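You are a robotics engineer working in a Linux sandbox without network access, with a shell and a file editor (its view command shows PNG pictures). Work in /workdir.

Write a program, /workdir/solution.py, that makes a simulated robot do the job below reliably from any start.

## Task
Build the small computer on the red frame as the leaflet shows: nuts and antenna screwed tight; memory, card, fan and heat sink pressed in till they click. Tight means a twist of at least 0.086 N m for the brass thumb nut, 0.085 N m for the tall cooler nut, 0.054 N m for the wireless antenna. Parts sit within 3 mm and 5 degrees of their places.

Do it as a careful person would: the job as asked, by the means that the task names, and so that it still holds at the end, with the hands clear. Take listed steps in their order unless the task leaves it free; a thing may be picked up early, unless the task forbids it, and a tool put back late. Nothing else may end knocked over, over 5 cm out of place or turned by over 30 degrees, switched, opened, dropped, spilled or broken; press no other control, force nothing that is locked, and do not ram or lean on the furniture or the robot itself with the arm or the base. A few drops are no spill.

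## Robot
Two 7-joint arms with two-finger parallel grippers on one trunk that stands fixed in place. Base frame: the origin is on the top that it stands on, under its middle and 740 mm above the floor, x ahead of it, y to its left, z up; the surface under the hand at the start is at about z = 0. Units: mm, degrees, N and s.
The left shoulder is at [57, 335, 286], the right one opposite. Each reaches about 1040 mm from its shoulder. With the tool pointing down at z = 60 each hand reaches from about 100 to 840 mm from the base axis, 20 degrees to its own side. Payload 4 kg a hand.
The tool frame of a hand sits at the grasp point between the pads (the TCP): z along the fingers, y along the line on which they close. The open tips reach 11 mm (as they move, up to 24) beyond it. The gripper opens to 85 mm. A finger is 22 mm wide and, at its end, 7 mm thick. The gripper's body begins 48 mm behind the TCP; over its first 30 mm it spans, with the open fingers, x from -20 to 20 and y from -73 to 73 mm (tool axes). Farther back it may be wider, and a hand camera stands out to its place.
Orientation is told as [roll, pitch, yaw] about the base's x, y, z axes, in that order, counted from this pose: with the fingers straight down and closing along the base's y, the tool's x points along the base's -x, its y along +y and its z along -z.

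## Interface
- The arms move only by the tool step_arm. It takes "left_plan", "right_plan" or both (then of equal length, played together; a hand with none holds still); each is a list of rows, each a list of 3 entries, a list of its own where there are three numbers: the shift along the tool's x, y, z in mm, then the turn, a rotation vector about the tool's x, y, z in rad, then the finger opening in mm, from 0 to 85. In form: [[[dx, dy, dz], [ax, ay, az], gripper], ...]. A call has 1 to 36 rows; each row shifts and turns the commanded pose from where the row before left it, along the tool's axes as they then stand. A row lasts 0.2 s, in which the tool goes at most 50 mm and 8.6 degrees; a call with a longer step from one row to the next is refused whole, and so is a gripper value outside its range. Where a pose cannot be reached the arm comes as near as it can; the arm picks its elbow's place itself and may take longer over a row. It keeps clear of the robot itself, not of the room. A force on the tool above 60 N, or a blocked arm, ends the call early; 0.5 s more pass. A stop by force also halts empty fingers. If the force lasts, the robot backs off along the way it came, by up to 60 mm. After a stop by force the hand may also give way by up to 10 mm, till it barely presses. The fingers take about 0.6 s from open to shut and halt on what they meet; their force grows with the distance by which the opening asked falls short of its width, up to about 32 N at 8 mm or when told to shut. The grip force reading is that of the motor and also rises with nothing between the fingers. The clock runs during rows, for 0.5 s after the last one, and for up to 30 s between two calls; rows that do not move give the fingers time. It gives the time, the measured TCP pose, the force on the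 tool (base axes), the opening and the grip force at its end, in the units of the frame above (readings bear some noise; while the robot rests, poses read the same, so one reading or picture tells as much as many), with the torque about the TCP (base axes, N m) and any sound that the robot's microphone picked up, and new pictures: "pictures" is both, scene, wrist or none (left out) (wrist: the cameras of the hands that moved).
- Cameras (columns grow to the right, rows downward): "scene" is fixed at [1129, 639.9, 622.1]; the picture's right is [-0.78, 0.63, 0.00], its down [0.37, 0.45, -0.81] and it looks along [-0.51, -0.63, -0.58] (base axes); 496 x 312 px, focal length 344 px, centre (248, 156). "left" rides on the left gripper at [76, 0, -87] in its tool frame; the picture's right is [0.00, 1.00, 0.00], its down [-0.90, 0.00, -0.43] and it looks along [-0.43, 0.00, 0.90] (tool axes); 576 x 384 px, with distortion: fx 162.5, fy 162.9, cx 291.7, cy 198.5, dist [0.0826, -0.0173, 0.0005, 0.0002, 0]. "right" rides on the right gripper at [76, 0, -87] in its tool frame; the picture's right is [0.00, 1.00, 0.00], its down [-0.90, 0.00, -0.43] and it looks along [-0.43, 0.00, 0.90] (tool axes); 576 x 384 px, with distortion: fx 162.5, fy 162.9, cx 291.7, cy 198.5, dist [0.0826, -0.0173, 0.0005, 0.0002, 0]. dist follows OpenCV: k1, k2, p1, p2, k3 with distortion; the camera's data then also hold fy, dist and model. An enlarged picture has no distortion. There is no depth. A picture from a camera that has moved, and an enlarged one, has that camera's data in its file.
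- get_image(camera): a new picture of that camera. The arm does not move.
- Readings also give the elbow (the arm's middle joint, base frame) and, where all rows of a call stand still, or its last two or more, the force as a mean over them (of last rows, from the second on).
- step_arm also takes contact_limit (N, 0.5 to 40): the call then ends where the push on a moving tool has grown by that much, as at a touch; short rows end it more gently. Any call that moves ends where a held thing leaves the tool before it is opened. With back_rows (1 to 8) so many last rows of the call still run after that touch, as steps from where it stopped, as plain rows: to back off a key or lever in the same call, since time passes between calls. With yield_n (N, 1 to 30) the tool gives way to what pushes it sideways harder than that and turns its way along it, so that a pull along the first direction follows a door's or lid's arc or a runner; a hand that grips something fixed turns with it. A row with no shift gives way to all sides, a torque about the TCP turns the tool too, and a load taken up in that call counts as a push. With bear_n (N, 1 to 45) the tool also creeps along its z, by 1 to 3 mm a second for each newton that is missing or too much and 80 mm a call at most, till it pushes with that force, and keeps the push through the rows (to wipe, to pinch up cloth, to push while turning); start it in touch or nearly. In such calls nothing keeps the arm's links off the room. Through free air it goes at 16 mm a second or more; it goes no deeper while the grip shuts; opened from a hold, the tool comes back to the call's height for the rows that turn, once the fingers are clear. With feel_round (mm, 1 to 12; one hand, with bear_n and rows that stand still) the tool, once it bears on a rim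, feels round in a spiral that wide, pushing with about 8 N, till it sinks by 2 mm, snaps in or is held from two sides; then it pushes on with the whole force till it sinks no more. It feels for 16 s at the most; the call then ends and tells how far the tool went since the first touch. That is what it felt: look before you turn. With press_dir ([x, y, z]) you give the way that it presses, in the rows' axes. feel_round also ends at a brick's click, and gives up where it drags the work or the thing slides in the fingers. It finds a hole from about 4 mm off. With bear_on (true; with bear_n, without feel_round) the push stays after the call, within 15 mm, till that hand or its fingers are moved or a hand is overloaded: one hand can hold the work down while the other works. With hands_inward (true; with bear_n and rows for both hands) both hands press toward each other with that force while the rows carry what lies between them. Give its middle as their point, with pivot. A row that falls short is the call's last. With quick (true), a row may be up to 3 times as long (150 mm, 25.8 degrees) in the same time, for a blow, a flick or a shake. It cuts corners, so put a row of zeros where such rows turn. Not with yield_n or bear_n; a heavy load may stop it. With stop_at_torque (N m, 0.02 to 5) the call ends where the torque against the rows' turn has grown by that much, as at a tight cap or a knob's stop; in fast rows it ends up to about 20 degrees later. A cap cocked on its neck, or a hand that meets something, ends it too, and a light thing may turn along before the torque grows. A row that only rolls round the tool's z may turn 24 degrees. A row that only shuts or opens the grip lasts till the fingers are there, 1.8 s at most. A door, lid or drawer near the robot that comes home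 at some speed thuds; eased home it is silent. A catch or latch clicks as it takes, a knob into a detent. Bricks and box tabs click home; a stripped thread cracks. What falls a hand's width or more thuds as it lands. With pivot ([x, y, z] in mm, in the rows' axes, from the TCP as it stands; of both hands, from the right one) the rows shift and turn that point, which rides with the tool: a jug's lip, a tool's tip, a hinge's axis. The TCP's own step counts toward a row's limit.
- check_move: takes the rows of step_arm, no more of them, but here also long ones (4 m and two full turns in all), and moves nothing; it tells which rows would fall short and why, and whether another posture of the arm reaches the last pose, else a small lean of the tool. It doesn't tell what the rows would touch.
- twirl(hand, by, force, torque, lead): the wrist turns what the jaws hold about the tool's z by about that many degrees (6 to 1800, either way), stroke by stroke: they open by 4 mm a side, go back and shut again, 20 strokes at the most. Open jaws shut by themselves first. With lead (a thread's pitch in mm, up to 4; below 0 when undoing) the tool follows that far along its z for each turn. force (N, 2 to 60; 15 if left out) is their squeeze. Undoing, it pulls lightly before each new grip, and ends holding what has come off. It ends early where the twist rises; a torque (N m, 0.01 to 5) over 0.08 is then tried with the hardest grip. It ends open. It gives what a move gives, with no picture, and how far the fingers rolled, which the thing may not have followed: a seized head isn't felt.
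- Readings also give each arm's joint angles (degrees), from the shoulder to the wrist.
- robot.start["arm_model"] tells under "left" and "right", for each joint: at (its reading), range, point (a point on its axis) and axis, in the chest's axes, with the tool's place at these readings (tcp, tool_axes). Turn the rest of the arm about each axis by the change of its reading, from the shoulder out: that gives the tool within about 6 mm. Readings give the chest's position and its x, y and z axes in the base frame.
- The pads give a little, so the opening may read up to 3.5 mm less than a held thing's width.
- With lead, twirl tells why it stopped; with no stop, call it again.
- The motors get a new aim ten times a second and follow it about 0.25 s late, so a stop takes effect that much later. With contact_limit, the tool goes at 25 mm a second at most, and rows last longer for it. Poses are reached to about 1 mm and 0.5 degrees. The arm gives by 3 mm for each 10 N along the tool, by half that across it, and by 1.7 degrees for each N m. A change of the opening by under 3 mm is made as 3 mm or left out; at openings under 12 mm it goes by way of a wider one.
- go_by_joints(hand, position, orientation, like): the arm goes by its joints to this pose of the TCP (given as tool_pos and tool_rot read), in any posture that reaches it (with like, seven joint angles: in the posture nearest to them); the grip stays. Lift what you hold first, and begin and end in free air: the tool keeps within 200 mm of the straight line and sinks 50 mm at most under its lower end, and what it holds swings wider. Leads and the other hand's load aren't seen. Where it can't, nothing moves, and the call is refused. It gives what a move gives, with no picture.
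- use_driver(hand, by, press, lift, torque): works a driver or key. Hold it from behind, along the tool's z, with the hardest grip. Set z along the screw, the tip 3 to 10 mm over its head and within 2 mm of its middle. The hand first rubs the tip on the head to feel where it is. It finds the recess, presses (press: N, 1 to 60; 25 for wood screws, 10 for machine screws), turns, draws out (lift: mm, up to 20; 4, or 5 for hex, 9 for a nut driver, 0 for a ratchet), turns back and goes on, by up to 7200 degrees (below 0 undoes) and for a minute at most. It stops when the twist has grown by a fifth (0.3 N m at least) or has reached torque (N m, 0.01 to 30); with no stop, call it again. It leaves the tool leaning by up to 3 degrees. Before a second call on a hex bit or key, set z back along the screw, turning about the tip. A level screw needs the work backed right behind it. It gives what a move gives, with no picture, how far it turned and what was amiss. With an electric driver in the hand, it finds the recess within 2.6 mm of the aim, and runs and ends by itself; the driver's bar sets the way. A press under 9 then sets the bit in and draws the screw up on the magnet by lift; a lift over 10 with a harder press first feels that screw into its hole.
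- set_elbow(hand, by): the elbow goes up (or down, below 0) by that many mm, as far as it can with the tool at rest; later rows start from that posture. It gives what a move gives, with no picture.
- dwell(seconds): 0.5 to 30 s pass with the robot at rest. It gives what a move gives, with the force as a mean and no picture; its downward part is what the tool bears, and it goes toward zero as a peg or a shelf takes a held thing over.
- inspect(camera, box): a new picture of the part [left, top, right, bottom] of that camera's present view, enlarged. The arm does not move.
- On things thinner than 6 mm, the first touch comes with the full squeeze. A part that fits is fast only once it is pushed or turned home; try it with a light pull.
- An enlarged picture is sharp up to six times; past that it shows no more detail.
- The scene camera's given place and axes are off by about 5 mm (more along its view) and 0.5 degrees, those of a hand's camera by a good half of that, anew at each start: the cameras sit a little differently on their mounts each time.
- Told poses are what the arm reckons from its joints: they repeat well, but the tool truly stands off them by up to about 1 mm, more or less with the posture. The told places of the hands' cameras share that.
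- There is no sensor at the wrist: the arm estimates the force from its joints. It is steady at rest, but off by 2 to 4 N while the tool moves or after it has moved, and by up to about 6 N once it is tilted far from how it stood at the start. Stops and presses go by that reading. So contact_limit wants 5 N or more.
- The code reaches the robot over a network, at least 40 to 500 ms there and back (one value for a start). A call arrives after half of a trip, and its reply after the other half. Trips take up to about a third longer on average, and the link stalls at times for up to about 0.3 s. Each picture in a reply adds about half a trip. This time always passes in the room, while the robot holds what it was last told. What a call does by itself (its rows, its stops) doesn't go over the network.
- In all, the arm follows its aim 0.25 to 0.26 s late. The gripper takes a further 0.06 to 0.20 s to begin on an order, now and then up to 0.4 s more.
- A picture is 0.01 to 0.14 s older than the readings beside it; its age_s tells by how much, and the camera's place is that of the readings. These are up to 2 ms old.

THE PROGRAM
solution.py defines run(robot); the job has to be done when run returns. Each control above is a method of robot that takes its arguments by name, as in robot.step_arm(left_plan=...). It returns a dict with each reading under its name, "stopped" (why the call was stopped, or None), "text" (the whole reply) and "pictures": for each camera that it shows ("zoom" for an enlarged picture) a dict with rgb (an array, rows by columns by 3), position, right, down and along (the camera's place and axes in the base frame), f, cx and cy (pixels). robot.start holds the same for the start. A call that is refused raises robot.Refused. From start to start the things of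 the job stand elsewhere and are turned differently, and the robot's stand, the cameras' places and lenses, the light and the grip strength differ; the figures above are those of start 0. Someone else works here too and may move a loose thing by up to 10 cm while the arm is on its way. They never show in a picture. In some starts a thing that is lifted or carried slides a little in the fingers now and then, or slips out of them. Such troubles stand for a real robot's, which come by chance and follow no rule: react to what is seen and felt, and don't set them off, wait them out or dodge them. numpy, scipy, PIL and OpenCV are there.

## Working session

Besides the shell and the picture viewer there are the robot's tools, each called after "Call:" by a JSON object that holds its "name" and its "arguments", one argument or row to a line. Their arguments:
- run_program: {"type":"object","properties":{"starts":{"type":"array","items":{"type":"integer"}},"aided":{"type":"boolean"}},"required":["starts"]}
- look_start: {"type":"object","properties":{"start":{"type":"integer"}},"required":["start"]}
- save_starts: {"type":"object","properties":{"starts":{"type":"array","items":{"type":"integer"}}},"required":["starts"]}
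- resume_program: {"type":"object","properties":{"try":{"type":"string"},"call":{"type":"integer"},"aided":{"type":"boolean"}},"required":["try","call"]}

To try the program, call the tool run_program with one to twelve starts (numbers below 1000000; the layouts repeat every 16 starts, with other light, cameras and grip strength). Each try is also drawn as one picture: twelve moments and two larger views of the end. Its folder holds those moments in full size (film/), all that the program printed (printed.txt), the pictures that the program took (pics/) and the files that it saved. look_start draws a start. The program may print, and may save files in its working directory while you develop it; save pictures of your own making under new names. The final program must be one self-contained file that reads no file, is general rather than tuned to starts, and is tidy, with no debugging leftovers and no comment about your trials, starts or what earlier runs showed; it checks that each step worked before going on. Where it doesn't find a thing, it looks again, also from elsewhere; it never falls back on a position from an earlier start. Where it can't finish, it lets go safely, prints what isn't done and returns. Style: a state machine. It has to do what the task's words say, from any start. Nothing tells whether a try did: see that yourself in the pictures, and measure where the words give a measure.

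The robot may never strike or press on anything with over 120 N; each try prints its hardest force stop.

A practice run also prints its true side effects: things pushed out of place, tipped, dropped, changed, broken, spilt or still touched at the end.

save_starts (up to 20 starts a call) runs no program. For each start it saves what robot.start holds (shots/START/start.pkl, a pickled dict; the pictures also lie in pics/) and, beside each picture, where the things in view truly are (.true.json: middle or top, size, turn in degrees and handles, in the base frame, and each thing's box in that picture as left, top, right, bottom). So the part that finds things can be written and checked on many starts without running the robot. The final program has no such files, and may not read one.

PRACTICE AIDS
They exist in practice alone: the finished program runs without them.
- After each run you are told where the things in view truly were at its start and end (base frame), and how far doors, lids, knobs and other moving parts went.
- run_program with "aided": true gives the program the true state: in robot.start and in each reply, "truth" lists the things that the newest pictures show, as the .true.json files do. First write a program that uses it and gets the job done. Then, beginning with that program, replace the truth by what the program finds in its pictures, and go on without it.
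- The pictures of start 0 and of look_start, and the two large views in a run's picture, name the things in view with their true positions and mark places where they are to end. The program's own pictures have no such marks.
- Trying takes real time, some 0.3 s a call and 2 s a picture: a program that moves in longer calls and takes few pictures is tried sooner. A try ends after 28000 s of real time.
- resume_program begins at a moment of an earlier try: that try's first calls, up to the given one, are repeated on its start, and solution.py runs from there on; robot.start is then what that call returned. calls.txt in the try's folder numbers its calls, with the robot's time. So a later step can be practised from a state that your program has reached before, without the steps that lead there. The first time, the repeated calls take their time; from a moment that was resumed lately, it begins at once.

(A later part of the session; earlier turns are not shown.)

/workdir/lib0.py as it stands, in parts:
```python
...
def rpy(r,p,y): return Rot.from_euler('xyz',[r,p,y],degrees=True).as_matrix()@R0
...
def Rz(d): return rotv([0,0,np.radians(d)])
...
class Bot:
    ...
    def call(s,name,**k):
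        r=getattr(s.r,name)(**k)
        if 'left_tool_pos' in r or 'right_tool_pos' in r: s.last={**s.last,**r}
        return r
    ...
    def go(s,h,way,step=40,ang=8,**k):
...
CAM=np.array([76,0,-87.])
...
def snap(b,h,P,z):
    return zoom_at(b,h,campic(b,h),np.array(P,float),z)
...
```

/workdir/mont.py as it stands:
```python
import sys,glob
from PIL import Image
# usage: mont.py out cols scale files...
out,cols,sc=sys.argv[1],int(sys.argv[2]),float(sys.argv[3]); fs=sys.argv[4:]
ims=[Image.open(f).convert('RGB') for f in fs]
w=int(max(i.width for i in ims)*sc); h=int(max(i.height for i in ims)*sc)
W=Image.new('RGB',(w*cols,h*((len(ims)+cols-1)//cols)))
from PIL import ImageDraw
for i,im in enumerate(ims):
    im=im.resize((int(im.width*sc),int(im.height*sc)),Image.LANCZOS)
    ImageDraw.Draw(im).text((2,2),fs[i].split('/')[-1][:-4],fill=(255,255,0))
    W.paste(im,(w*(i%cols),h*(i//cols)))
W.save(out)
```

View /workdir/v/a.png

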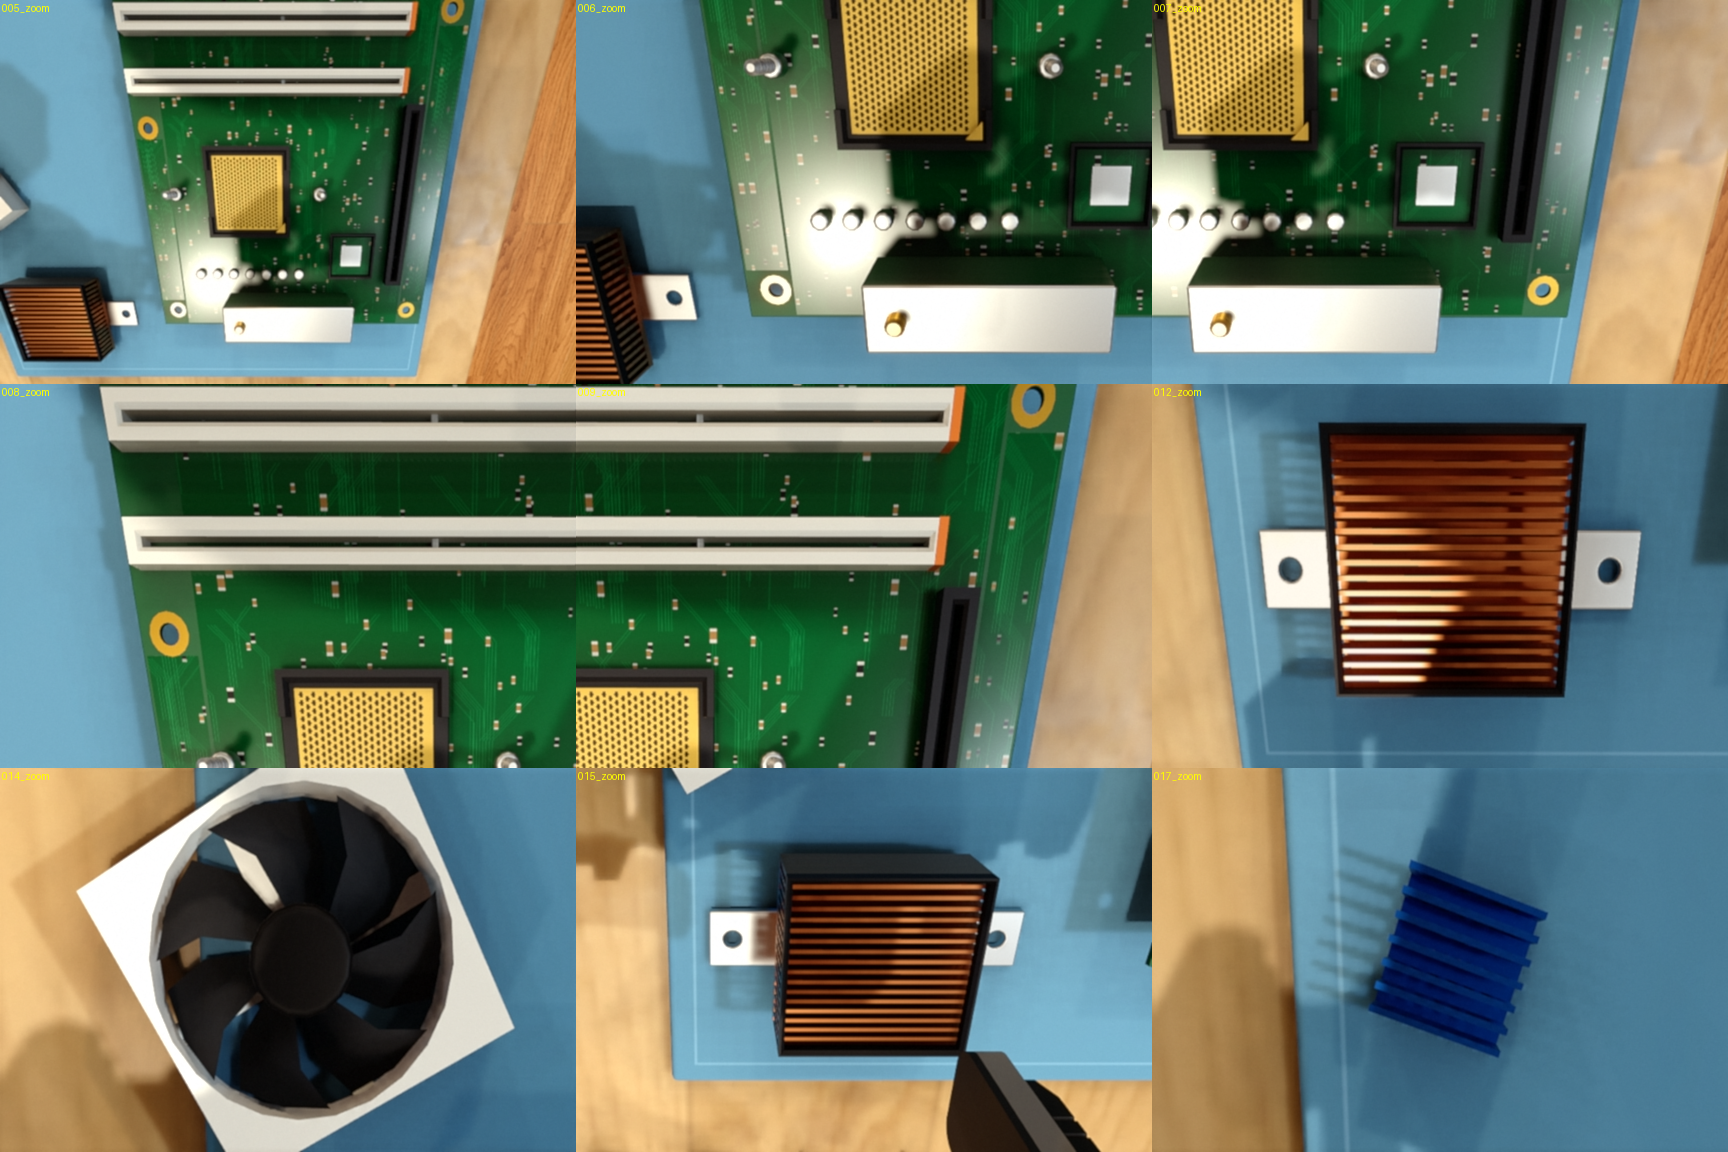

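View /workdir/v/b.png

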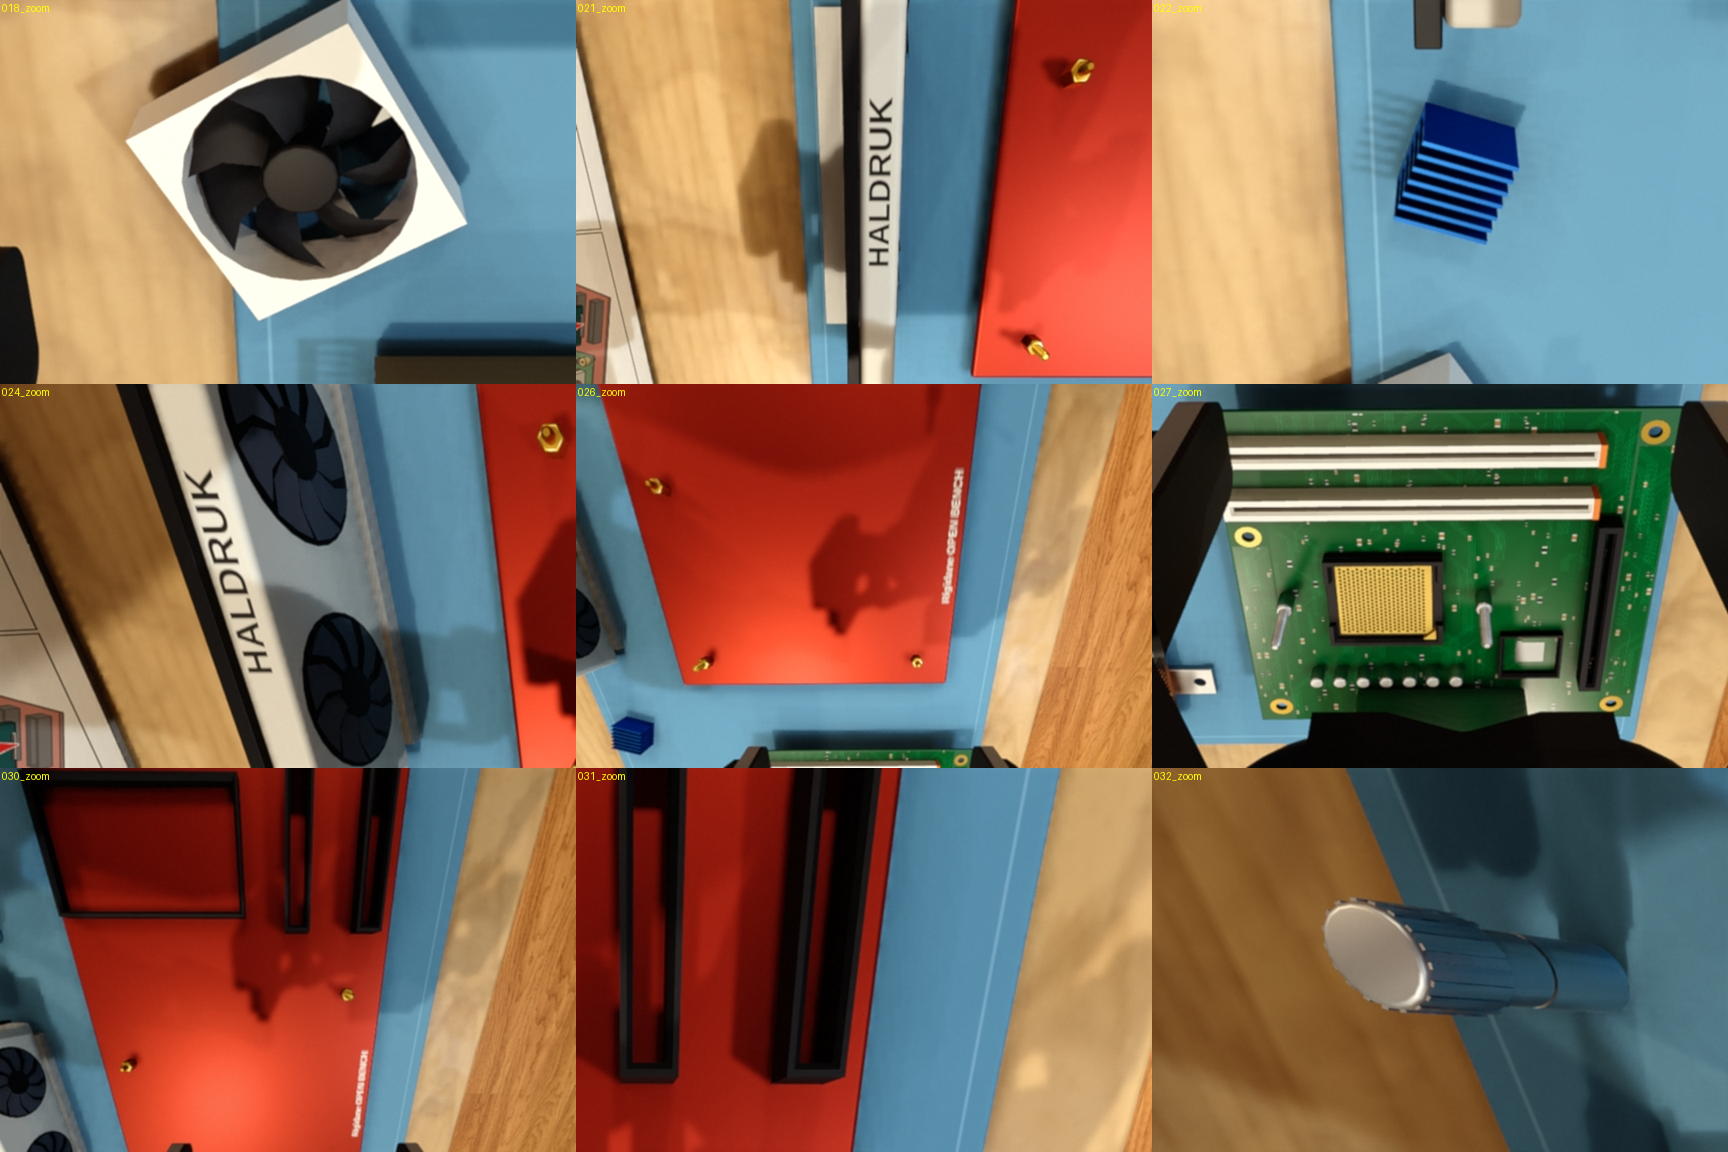

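View /workdir/v/c.png

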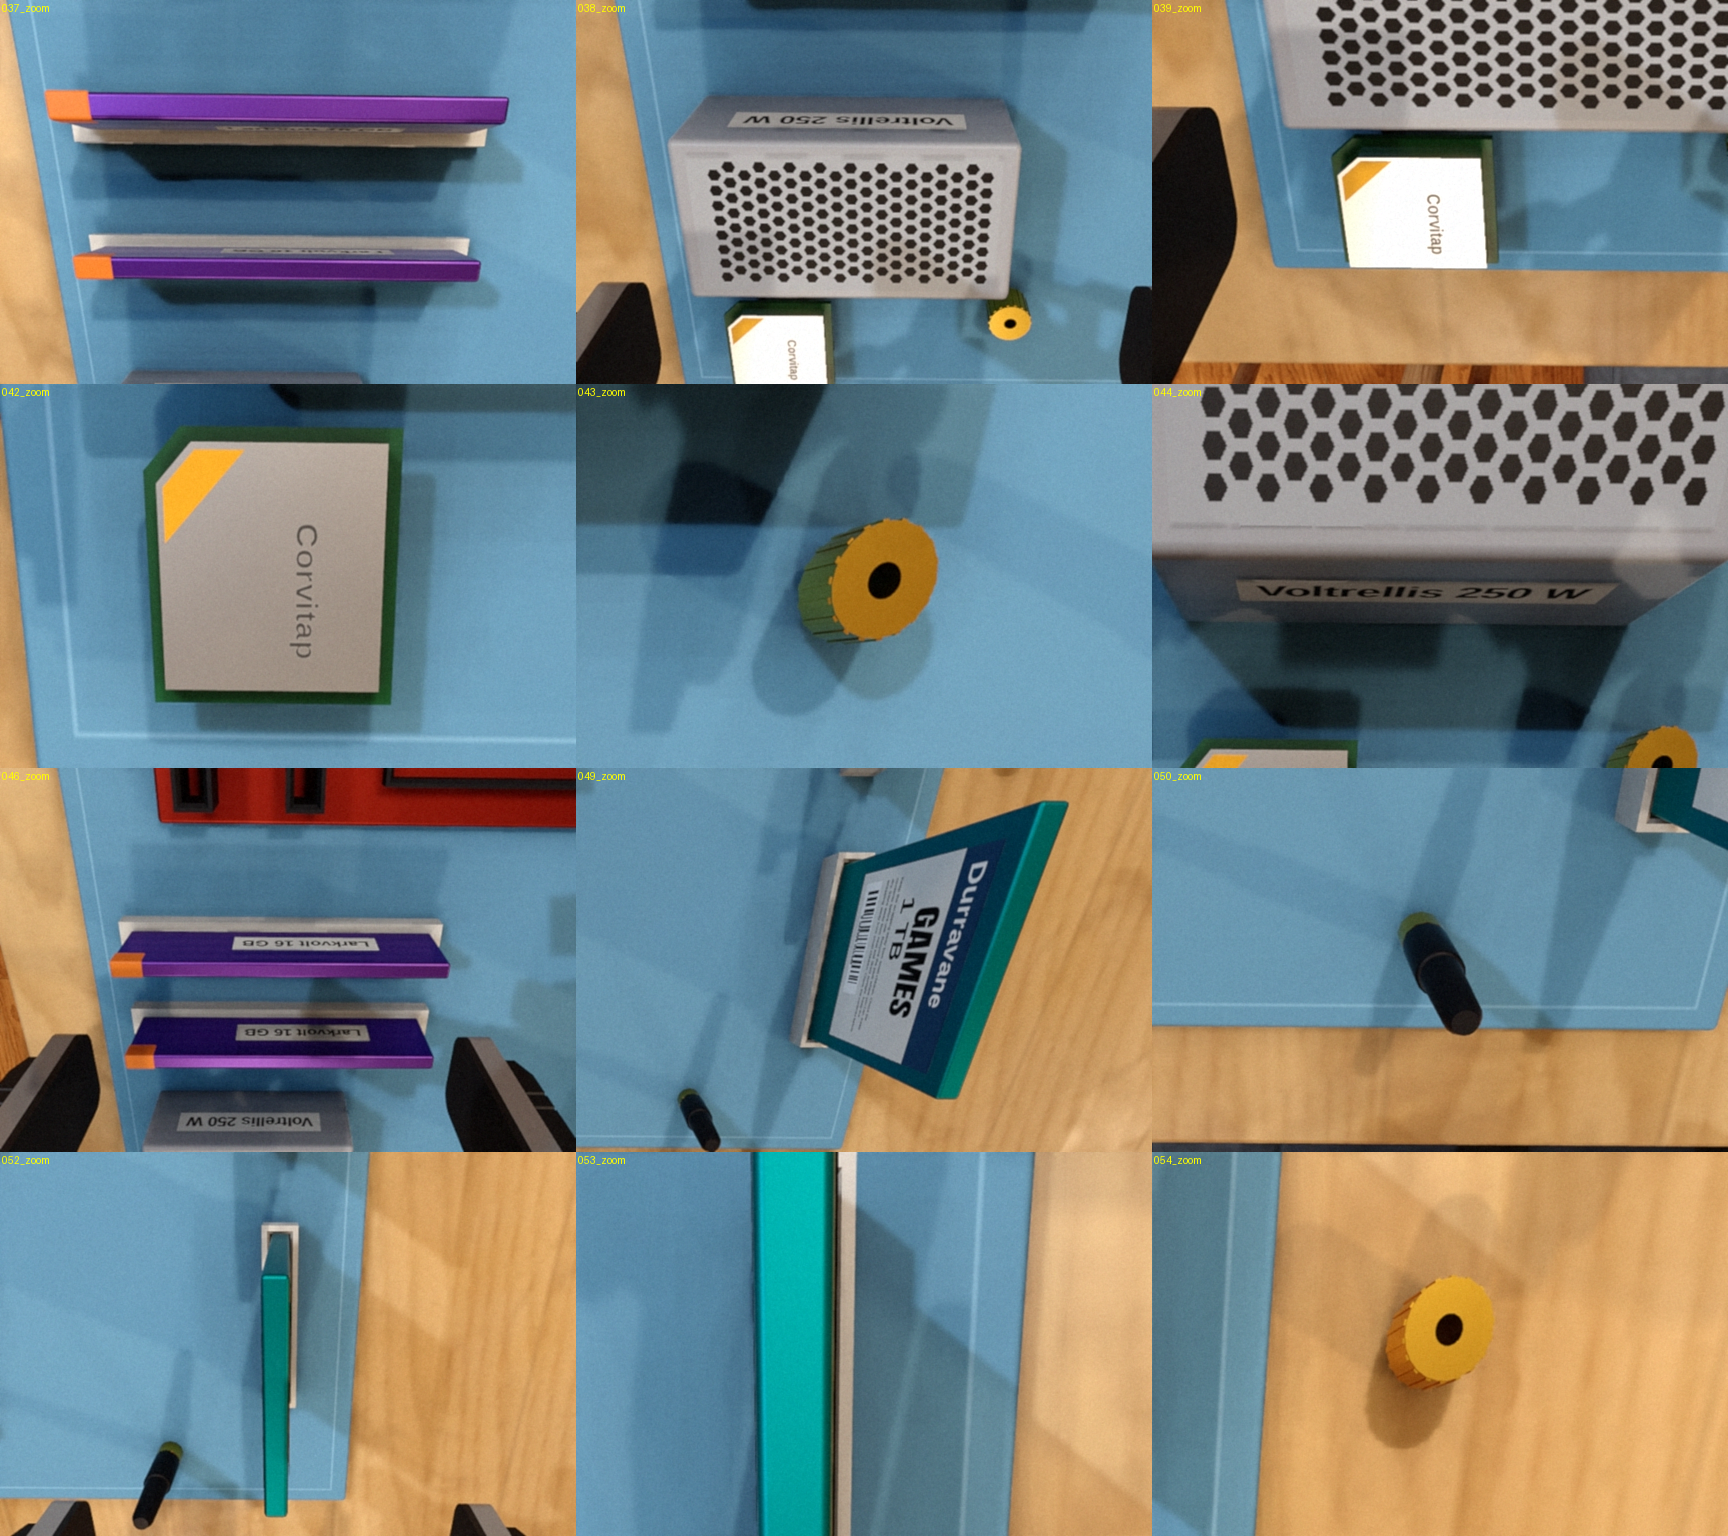

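```bash
cd /workdir; cat > solution.py <<'EOF'
import sys; sys.path.insert(0,'/workdir')
from lib0 import *
def run(robot):
    b=Bot(robot)
    b.go('left',[([470,450,330],rpy(0,0,0),85)])
    b.go('right',[([600,-200,330],rpy(0,0,-90),85)])
    def side(h,yaw,tilt,c,pts):
        Q=Rz(yaw)@rpy(0,-tilt,0)
        b.go(h,[(np.array(c)-Q@CAM,Q,85)])
        for P,zz in pts: snap(b,h,P,zz)
    side('right',-90,30,[725,-80,150],[([725,-295,28],3),([535,-75,30],4)])
    side('right',-90,30,[640,-200,150],[([565,-380,20],6),([680,-360,40],6)])
    side('right',-90,30,[700,60,130],[([680,-80,20],5),([795,-30,20],6)])
    side('right',-170,15,[720,-60,150],[([535,-75,38],4),([535,45,25],6),([650,-140,20],6)])
    b.go('right',[([700,-150,150],rpy(0,0,-90),85)])
    for d in ([0.3,0,0],[0.3,0,0],[0.3,0,0],[-0.3,0,0],[-0.3,0,0],[-0.3,0,0],[0,0.3,0],[0,.3,0],[0,-.3,0],[0,-.3,0],[0,0,0],[0,0,0],[0,0,-1],[0,0,1],[2,0,0],[-2,0,0],[0,0,20],[0,0,-20]):
        r=b.call('step_arm',right_plan=[[d,[0,0,0],85]])
        print(d,r['time'],r['right_tool_pos'],r['right_tool_rot'],r['right_force'])
    for i in range(4):
        r=b.go('right',[([710,-140,140],rpy(0,0,-90),85)]); print(r['right_tool_pos'],r['right_tool_rot'],r['right_force'])
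    for g in (60,40,20,10,0):
        r=b.go('right',[([710,-140,140],rpy(0,0,-90),g)]);print(g,r['time'],r['right_grip_width'],r['right_finger_force'])
        r=b.call('step_arm',right_plan=[[[0,0,0],[0,0,0],g]]);print(g,r['time'],r['right_grip_width'],r['right_finger_force'])
        robot.inspect(camera='right',box=[190,190,390,324])
    b.go('right',[([600,-300,300],rpy(0,0,-90),85)])
    b.go('left',[([600,350,300],rpy(0,0,90),85)])
    side('left',90,30,[735,20,150],[([735,180,25],4),([780,80,20],5)])
    side('left',90,30,[640,230,170],[([595,375,35],6),([780,370,15],6)])
EOF
```

```text
(no output)
```

Call:
{"name": "run_program", "arguments": {
  "starts": [0],
  "aided": true
}}

```text
start 0: the program ran to its end; ended at 64 s after 61 calls; force stops 0; side effects: none; picture: runs/006_start0/film.png
truly, at the start (base frame, mm): small power supply middle [750.0, 300.0, 26.0], turned 90.0 degrees; mini motherboard middle [725.0, -295.0, 46.0], turned 90.0 degrees; processor chip middle [780.0, 370.0, 19.0], turned 90.0 degrees; copper cooler block middle [565.0, -380.0, 19.0], turned 90.0 degrees; storage drive middle [540.0, 200.0, 56.0], turned 90.0 degrees; storage drive middle [540.0, 305.0, 56.0], turned 90.0 degrees; brass thumb nut middle [476.0, 220.0, 8.0], turned 112.0 degrees; brass thumb nut middle [694.0, 355.0, 14.0], turned 140.0 degrees; tall cooler nut middle [535.0, 45.0, 25.0], turned 90.0 degrees; tall cooler nut middle [535.0, 105.0, 25.0], turned 90.0 degrees; memory module middle [735.0, 180.0, 25.0], turned 90.0 degrees; memory module middle [735.0, 225.0, 25.0], turned 90.0 degrees; cooler fan middle [522.0, -300.0, 14.0], turned 119.0 degrees; chipset heat sink middle [533.0, -203.0, 15.0], turned 71.0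 degrees; slim graphics card middle [535.0, -75.0, 38.0], turned 90.0 degrees; wireless antenna middle [595.0, 375.0, 35.0], turned 90.0 degrees
truly, at the end (base frame, mm): small power supply middle [750.0, 300.0, 26.0], turned 90.0 degrees; mini motherboard middle [725.0, -295.0, 46.0], turned 90.0 degrees; processor chip middle [780.0, 370.0, 19.0], turned 90.0 degrees; copper cooler block middle [565.0, -380.0, 19.0], turned 90.0 degrees; storage drive middle [540.0, 200.0, 56.0], turned 90.0 degrees; storage drive middle [540.0, 305.0, 56.0], turned 90.0 degrees; brass thumb nut middle [476.0, 220.0, 8.0], turned 112.0 degrees; brass thumb nut middle [694.0, 355.0, 14.0], turned 140.0 degrees; tall cooler nut middle [535.0, 45.0, 25.0], turned 90.0 degrees; tall cooler nut middle [535.0, 105.0, 25.0], turned 90.0 degrees; memory module middle [735.0, 180.0, 25.0], turned 90.0 degrees; memory module middle [735.0, 225.0, 25.0], turned 90.0 degrees; cooler fan middle [522.0, -300.0, 14.0], turned 119.0 degrees; chipset heat sink middle [533.0, -203.0, 15.0], turned 71.0 degrees; slim graphics card middle [535.0, -75.0, 38.0], turned 90.0 degrees; wireless antenna middle [595.0, 375.0, 35.0], turned 90.0 degrees
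[0.3, 0, 0] 19.4 [700.5, -150.4, 149.2] [-0.1, -0.2, -90.0] [0.1, 0.5, 2.4]
[0.3, 0, 0] 20.3 [700.5, -150.4, 149.3] [-0.1, -0.2, -90.0] [0.1, 0.5, 2.1]
[0.3, 0, 0] 21.2 [700.5, -150.4, 149.3] [-0.1, -0.2, -90.0] [0.3, 0.6, 2.3]
[-0.3, 0, 0] 22.1 [700.5, -150.4, 149.3] [-0.1, -0.2, -90.0] [0.2, 0.5, 2.1]
[-0.3, 0, 0] 23.0 [700.5, -150.4, 149.3] [-0.1, -0.2, -90.0] [0.2, 0.5, 2.3]
[-0.3, 0, 0] 23.9 [700.5, -150.4, 149.3] [-0.1, -0.2, -90.0] [0.2, 0.5, 2.3]
[0, 0.3, 0] 24.8 [700.5, -150.4, 149.3] [-0.1, -0.2, -90.0] [0.2, 0.5, 2.2]
[0, 0.3, 0] 25.7 [700.5, -150.4, 149.3] [-0.1, -0.2, -90.0] [0.1, 0.7, 2.2]
[0, -0.3, 0] 26.6 [700.5, -150.4, 149.3] [-0.1, -0.2, -90.0] [0.0, 0.6, 2.3]
[0, -0.3, 0] 27.5 [700.5, -150.4, 149.3] [-0.1, -0.2, -90.0] [0.1, 0.5, 2.3]
[0, 0, 0] 28.4 [700.5, -150.4, 149.3] [-0.1, -0.2, -90.0] [0.2, 0.6, 2.3]
[0, 0, 0] 29.3 [700.5, -150.4, 149.3] [-0.1, -0.2, -90.0] [0.1, 0.6, 2.3]
[0, 0, -1] 30.2 [700.4, -150.3, 150.5] [-0.1, -0.2, -90.0] [1.3, 0.1, 2.0]
[0, 0, 1] 31.1 [700.7, -150.4, 149.7] [-0.1, -0.2, -90.0] [1.6, 0.8, 2.2]
[2, 0, 0] 32.0 [700.0, -148.6, 149.5] [-0.1, -0.2, -90.0] [1.4, 1.4, 3.0]
[-2, 0, 0] 32.9 [700.5, -150.5, 149.1] [-0.1, -0.2, -90.0] [1.0, 0.2, 2.7]
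[0, 0, 20] 33.9 [700.8, -150.6, 129.2] [-0.1, 0.1, -90.0] [0.4, 0.2, 1.6]
[0, 0, -20] 35.0 [700.6, -150.8, 149.1] [-0.1, 0.1, -90.0] [0.4, 0.6, 1.8]
[709.3, -139.9, 140.6] [-0.1, 0.1, -90.0] [0.5, 0.8, 3.5]
[710.5, -139.6, 140.1] [-0.1, 0.1, -90.0] [0.7, 1.2, 3.4]
[710.0, -140.4, 140.5] [0.3, -0.2, -90.0] [-0.3, 1.3, 1.0]
[709.7, -140.5, 138.7] [-0.1, 0.1, -90.0] [-0.2, 0.9, 3.6]
60 40.0 60.1 0.0
60 40.9 60.1 0.0
40 42.6 40.3 0.1
40 43.5 40.3 0.1
20 45.2 20.3 0.0
20 46.1 20.3 0.0
10 47.8 10.4 0.1
10 48.7 10.4 0.1
0 50.4 0.0 24.2
0 51.3 0.0 23.6
```

```bash
cd /workdir; d=$(ls -d runs/*|tail -1); fs=($d/pics/*zoom.png); python3 mont.py v/a.png 3 1 ${fs[@]:0:9};  python3 mont.py v/b.png 3 1 ${fs[@]:9:9}
```

```text
(no output)
```

View /workdir/v/a.png

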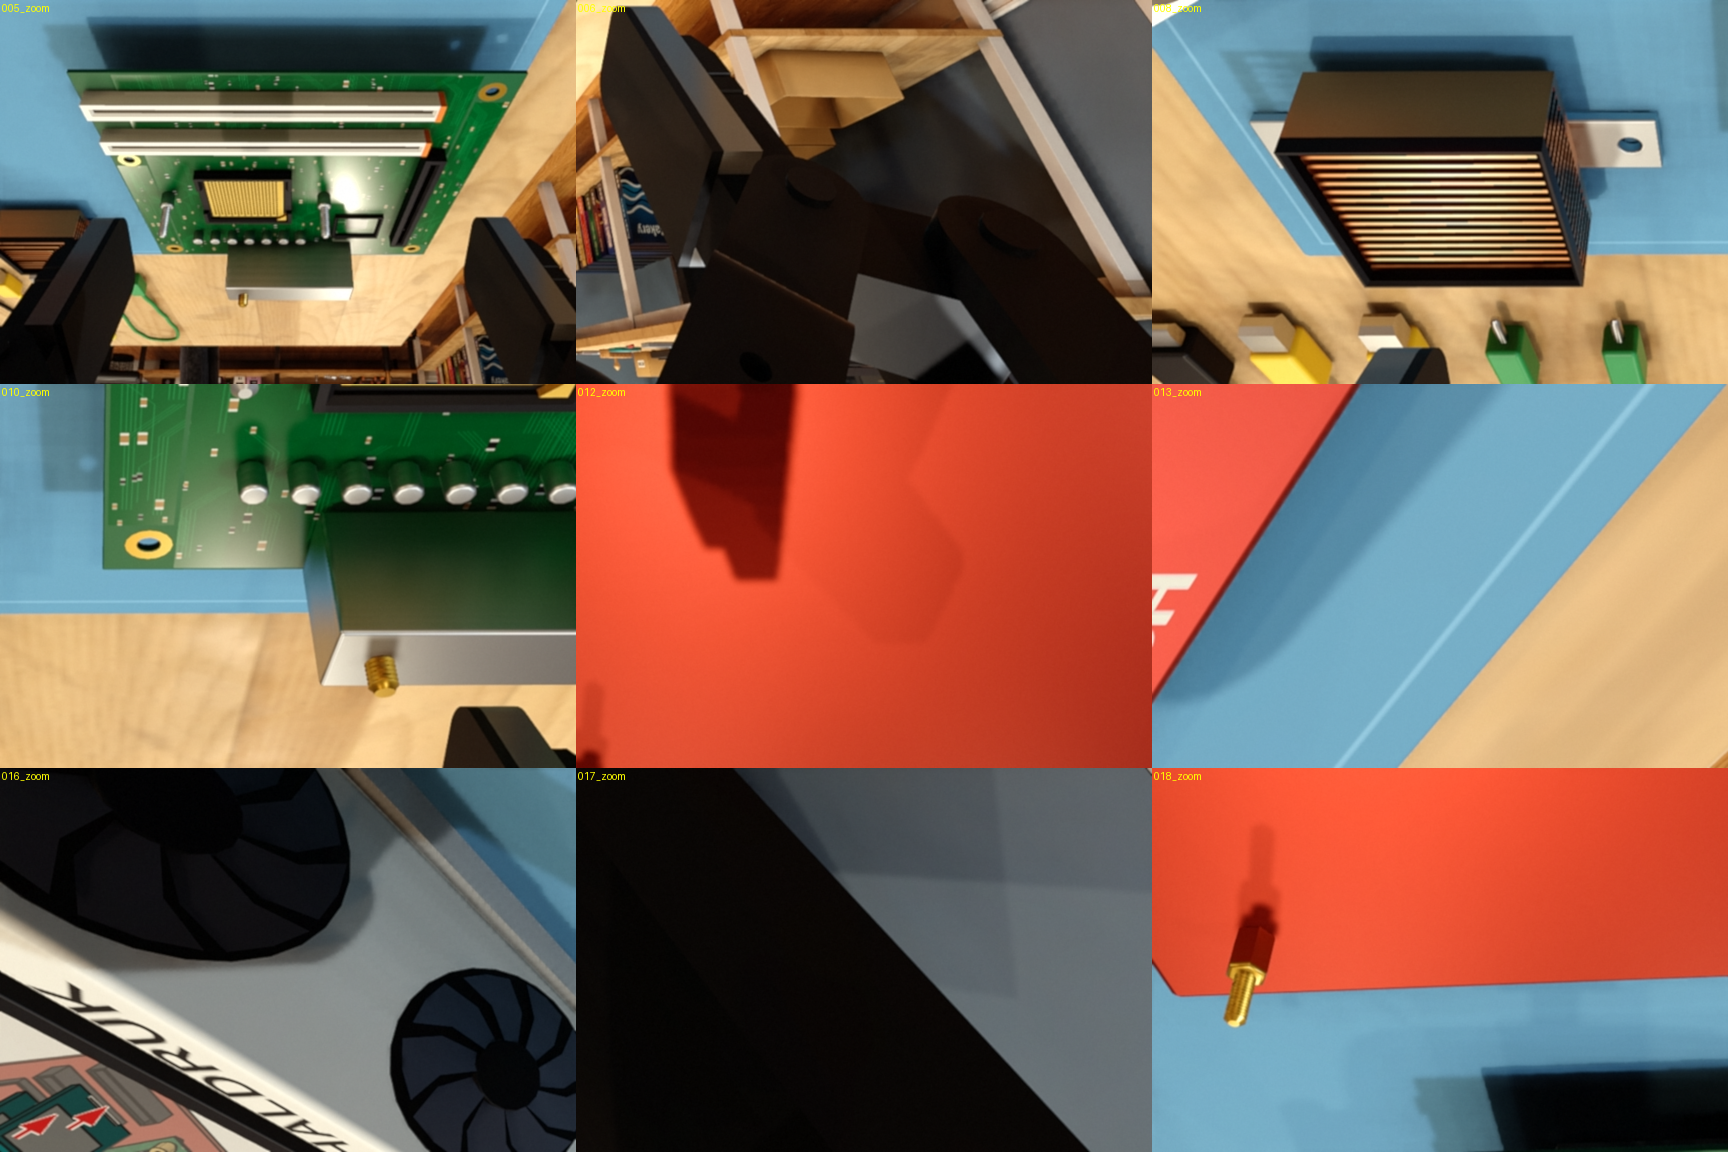

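View /workdir/v/b.png

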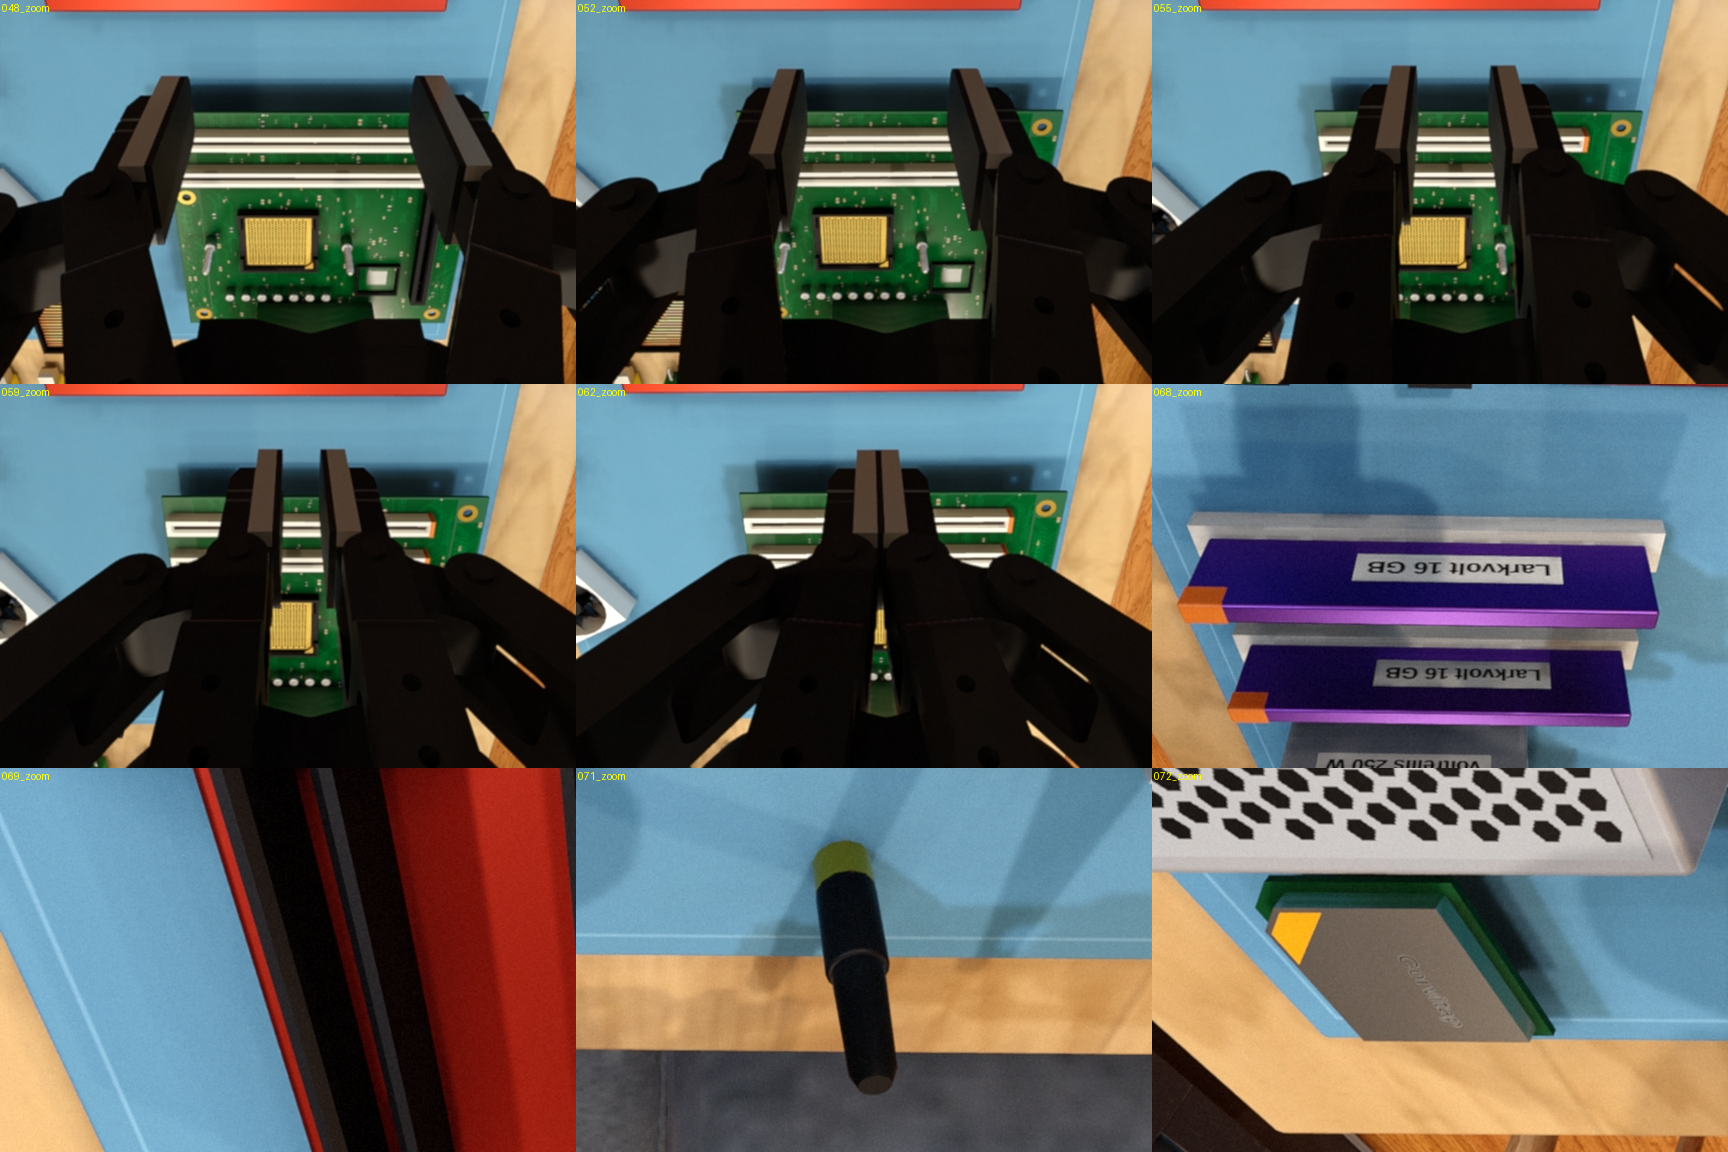

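```bash
cd /workdir; cat > solution.py <<'EOF'
import sys; sys.path.insert(0,'/workdir')
from lib0 import *
import pickle
def run(robot):
    b=Bot(robot)
    b.go('right',[([600,-200,330],rpy(0,0,-90),85),([700,-100,150],rpy(0,0,-90),85)])
    L=[]; c=np.zeros(3)
    def st(tag,ds,**k):
        nonlocal c
        r=b.call('step_arm',right_plan=[[list(map(float,d)),[0,0,0],85] for d in ds],**k)
        c=c+rpy(0,0,-90)@np.sum(ds,0)
        L.append((tag,c.copy(),r['right_tool_pos'],r['right_tool_rot'],r['right_force'],r['right_joint angles'],r['time']))
    st('0',[[0,0,0]])
    for s in (1,-1):
        for i in range(12): st('A',[[0,.3*s,0]])
    for s in (1,-1):
        for i in range(12): st('B',[[0,0,.3*s]])
    for i in range(4): st('C',[[0,0,-20],[0,0,0],[0,0,10],[0,0,10]])
    for i in range(6): st('D',[[0,.3,-20],[0,0,0],[0,0,10],[0,0,10]])
    for i in range(6): st('E',[[.3,0,-20],[0,0,0],[0,0,10],[0,0,10]])
    for i in range(6): st('F',[[0,-.3,-6],[0,0,0]]+[[0,0,1]]*6)
    for i in range(6): st('G',[[0,0,2]]*3)
    for i in range(4): st('H',[[0,0,2]]*3,contact_limit=8)
    for i in range(3): st('I',[[0,0,0]]*15)
    pickle.dump(L,open('L.pkl','wb'))
EOF
```

```text
(no output)
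```

Call:
{"name": "run_program", "arguments": {
  "starts": [0],
  "aided": true
}}

```text
start 0: the program ran to its end; ended at 110 s after 85 calls; force stops 0; side effects: none; picture: runs/007_start0/film.png
truly, at the start (base frame, mm): small power supply middle [750.0, 300.0, 26.0], turned 90.0 degrees; mini motherboard middle [725.0, -295.0, 46.0], turned 90.0 degrees; processor chip middle [780.0, 370.0, 19.0], turned 90.0 degrees; copper cooler block middle [565.0, -380.0, 19.0], turned 90.0 degrees; storage drive middle [540.0, 200.0, 56.0], turned 90.0 degrees; storage drive middle [540.0, 305.0, 56.0], turned 90.0 degrees; brass thumb nut middle [476.0, 220.0, 8.0], turned 112.0 degrees; brass thumb nut middle [694.0, 355.0, 14.0], turned 140.0 degrees; tall cooler nut middle [535.0, 45.0, 25.0], turned 90.0 degrees; tall cooler nut middle [535.0, 105.0, 25.0], turned 90.0 degrees; memory module middle [735.0, 180.0, 25.0], turned 90.0 degrees; memory module middle [735.0, 225.0, 25.0], turned 90.0 degrees; cooler fan middle [522.0, -300.0, 14.0], turned 119.0 degrees; chipset heat sink middle [533.0, -203.0, 15.0], turned 71.0 degrees; slim graphics card middle [535.0, -75.0, 38.0], turned 90.0 degrees; wireless antenna middle [595.0, 375.0, 35.0], turned 90.0 degrees
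truly, at the end (base frame, mm): small power supply middle [750.0, 300.0, 26.0], turned 90.0 degrees; mini motherboard middle [725.0, -295.0, 46.0], turned 90.0 degrees; processor chip middle [780.0, 370.0, 19.0], turned 90.0 degrees; copper cooler block middle [565.0, -380.0, 19.0], turned 90.0 degrees; storage drive middle [540.0, 200.0, 56.0], turned 90.0 degrees; storage drive middle [540.0, 305.0, 56.0], turned 90.0 degrees; brass thumb nut middle [476.0, 220.0, 8.0], turned 112.0 degrees; brass thumb nut middle [694.0, 355.0, 14.0], turned 140.0 degrees; tall cooler nut middle [535.0, 45.0, 25.0], turned 90.0 degrees; tall cooler nut middle [535.0, 105.0, 25.0], turned 90.0 degrees; memory module middle [735.0, 180.0, 25.0], turned 90.0 degrees; memory module middle [735.0, 225.0, 25.0], turned 90.0 degrees; cooler fan middle [522.0, -300.0, 14.0], turned 119.0 degrees; chipset heat sink middle [533.0, -203.0, 15.0], turned 71.0 degrees; slim graphics card middle [535.0, -75.0, 38.0], turned 90.0 degrees; wireless antenna middle [595.0, 375.0, 35.0], turned 90.0 degrees
```

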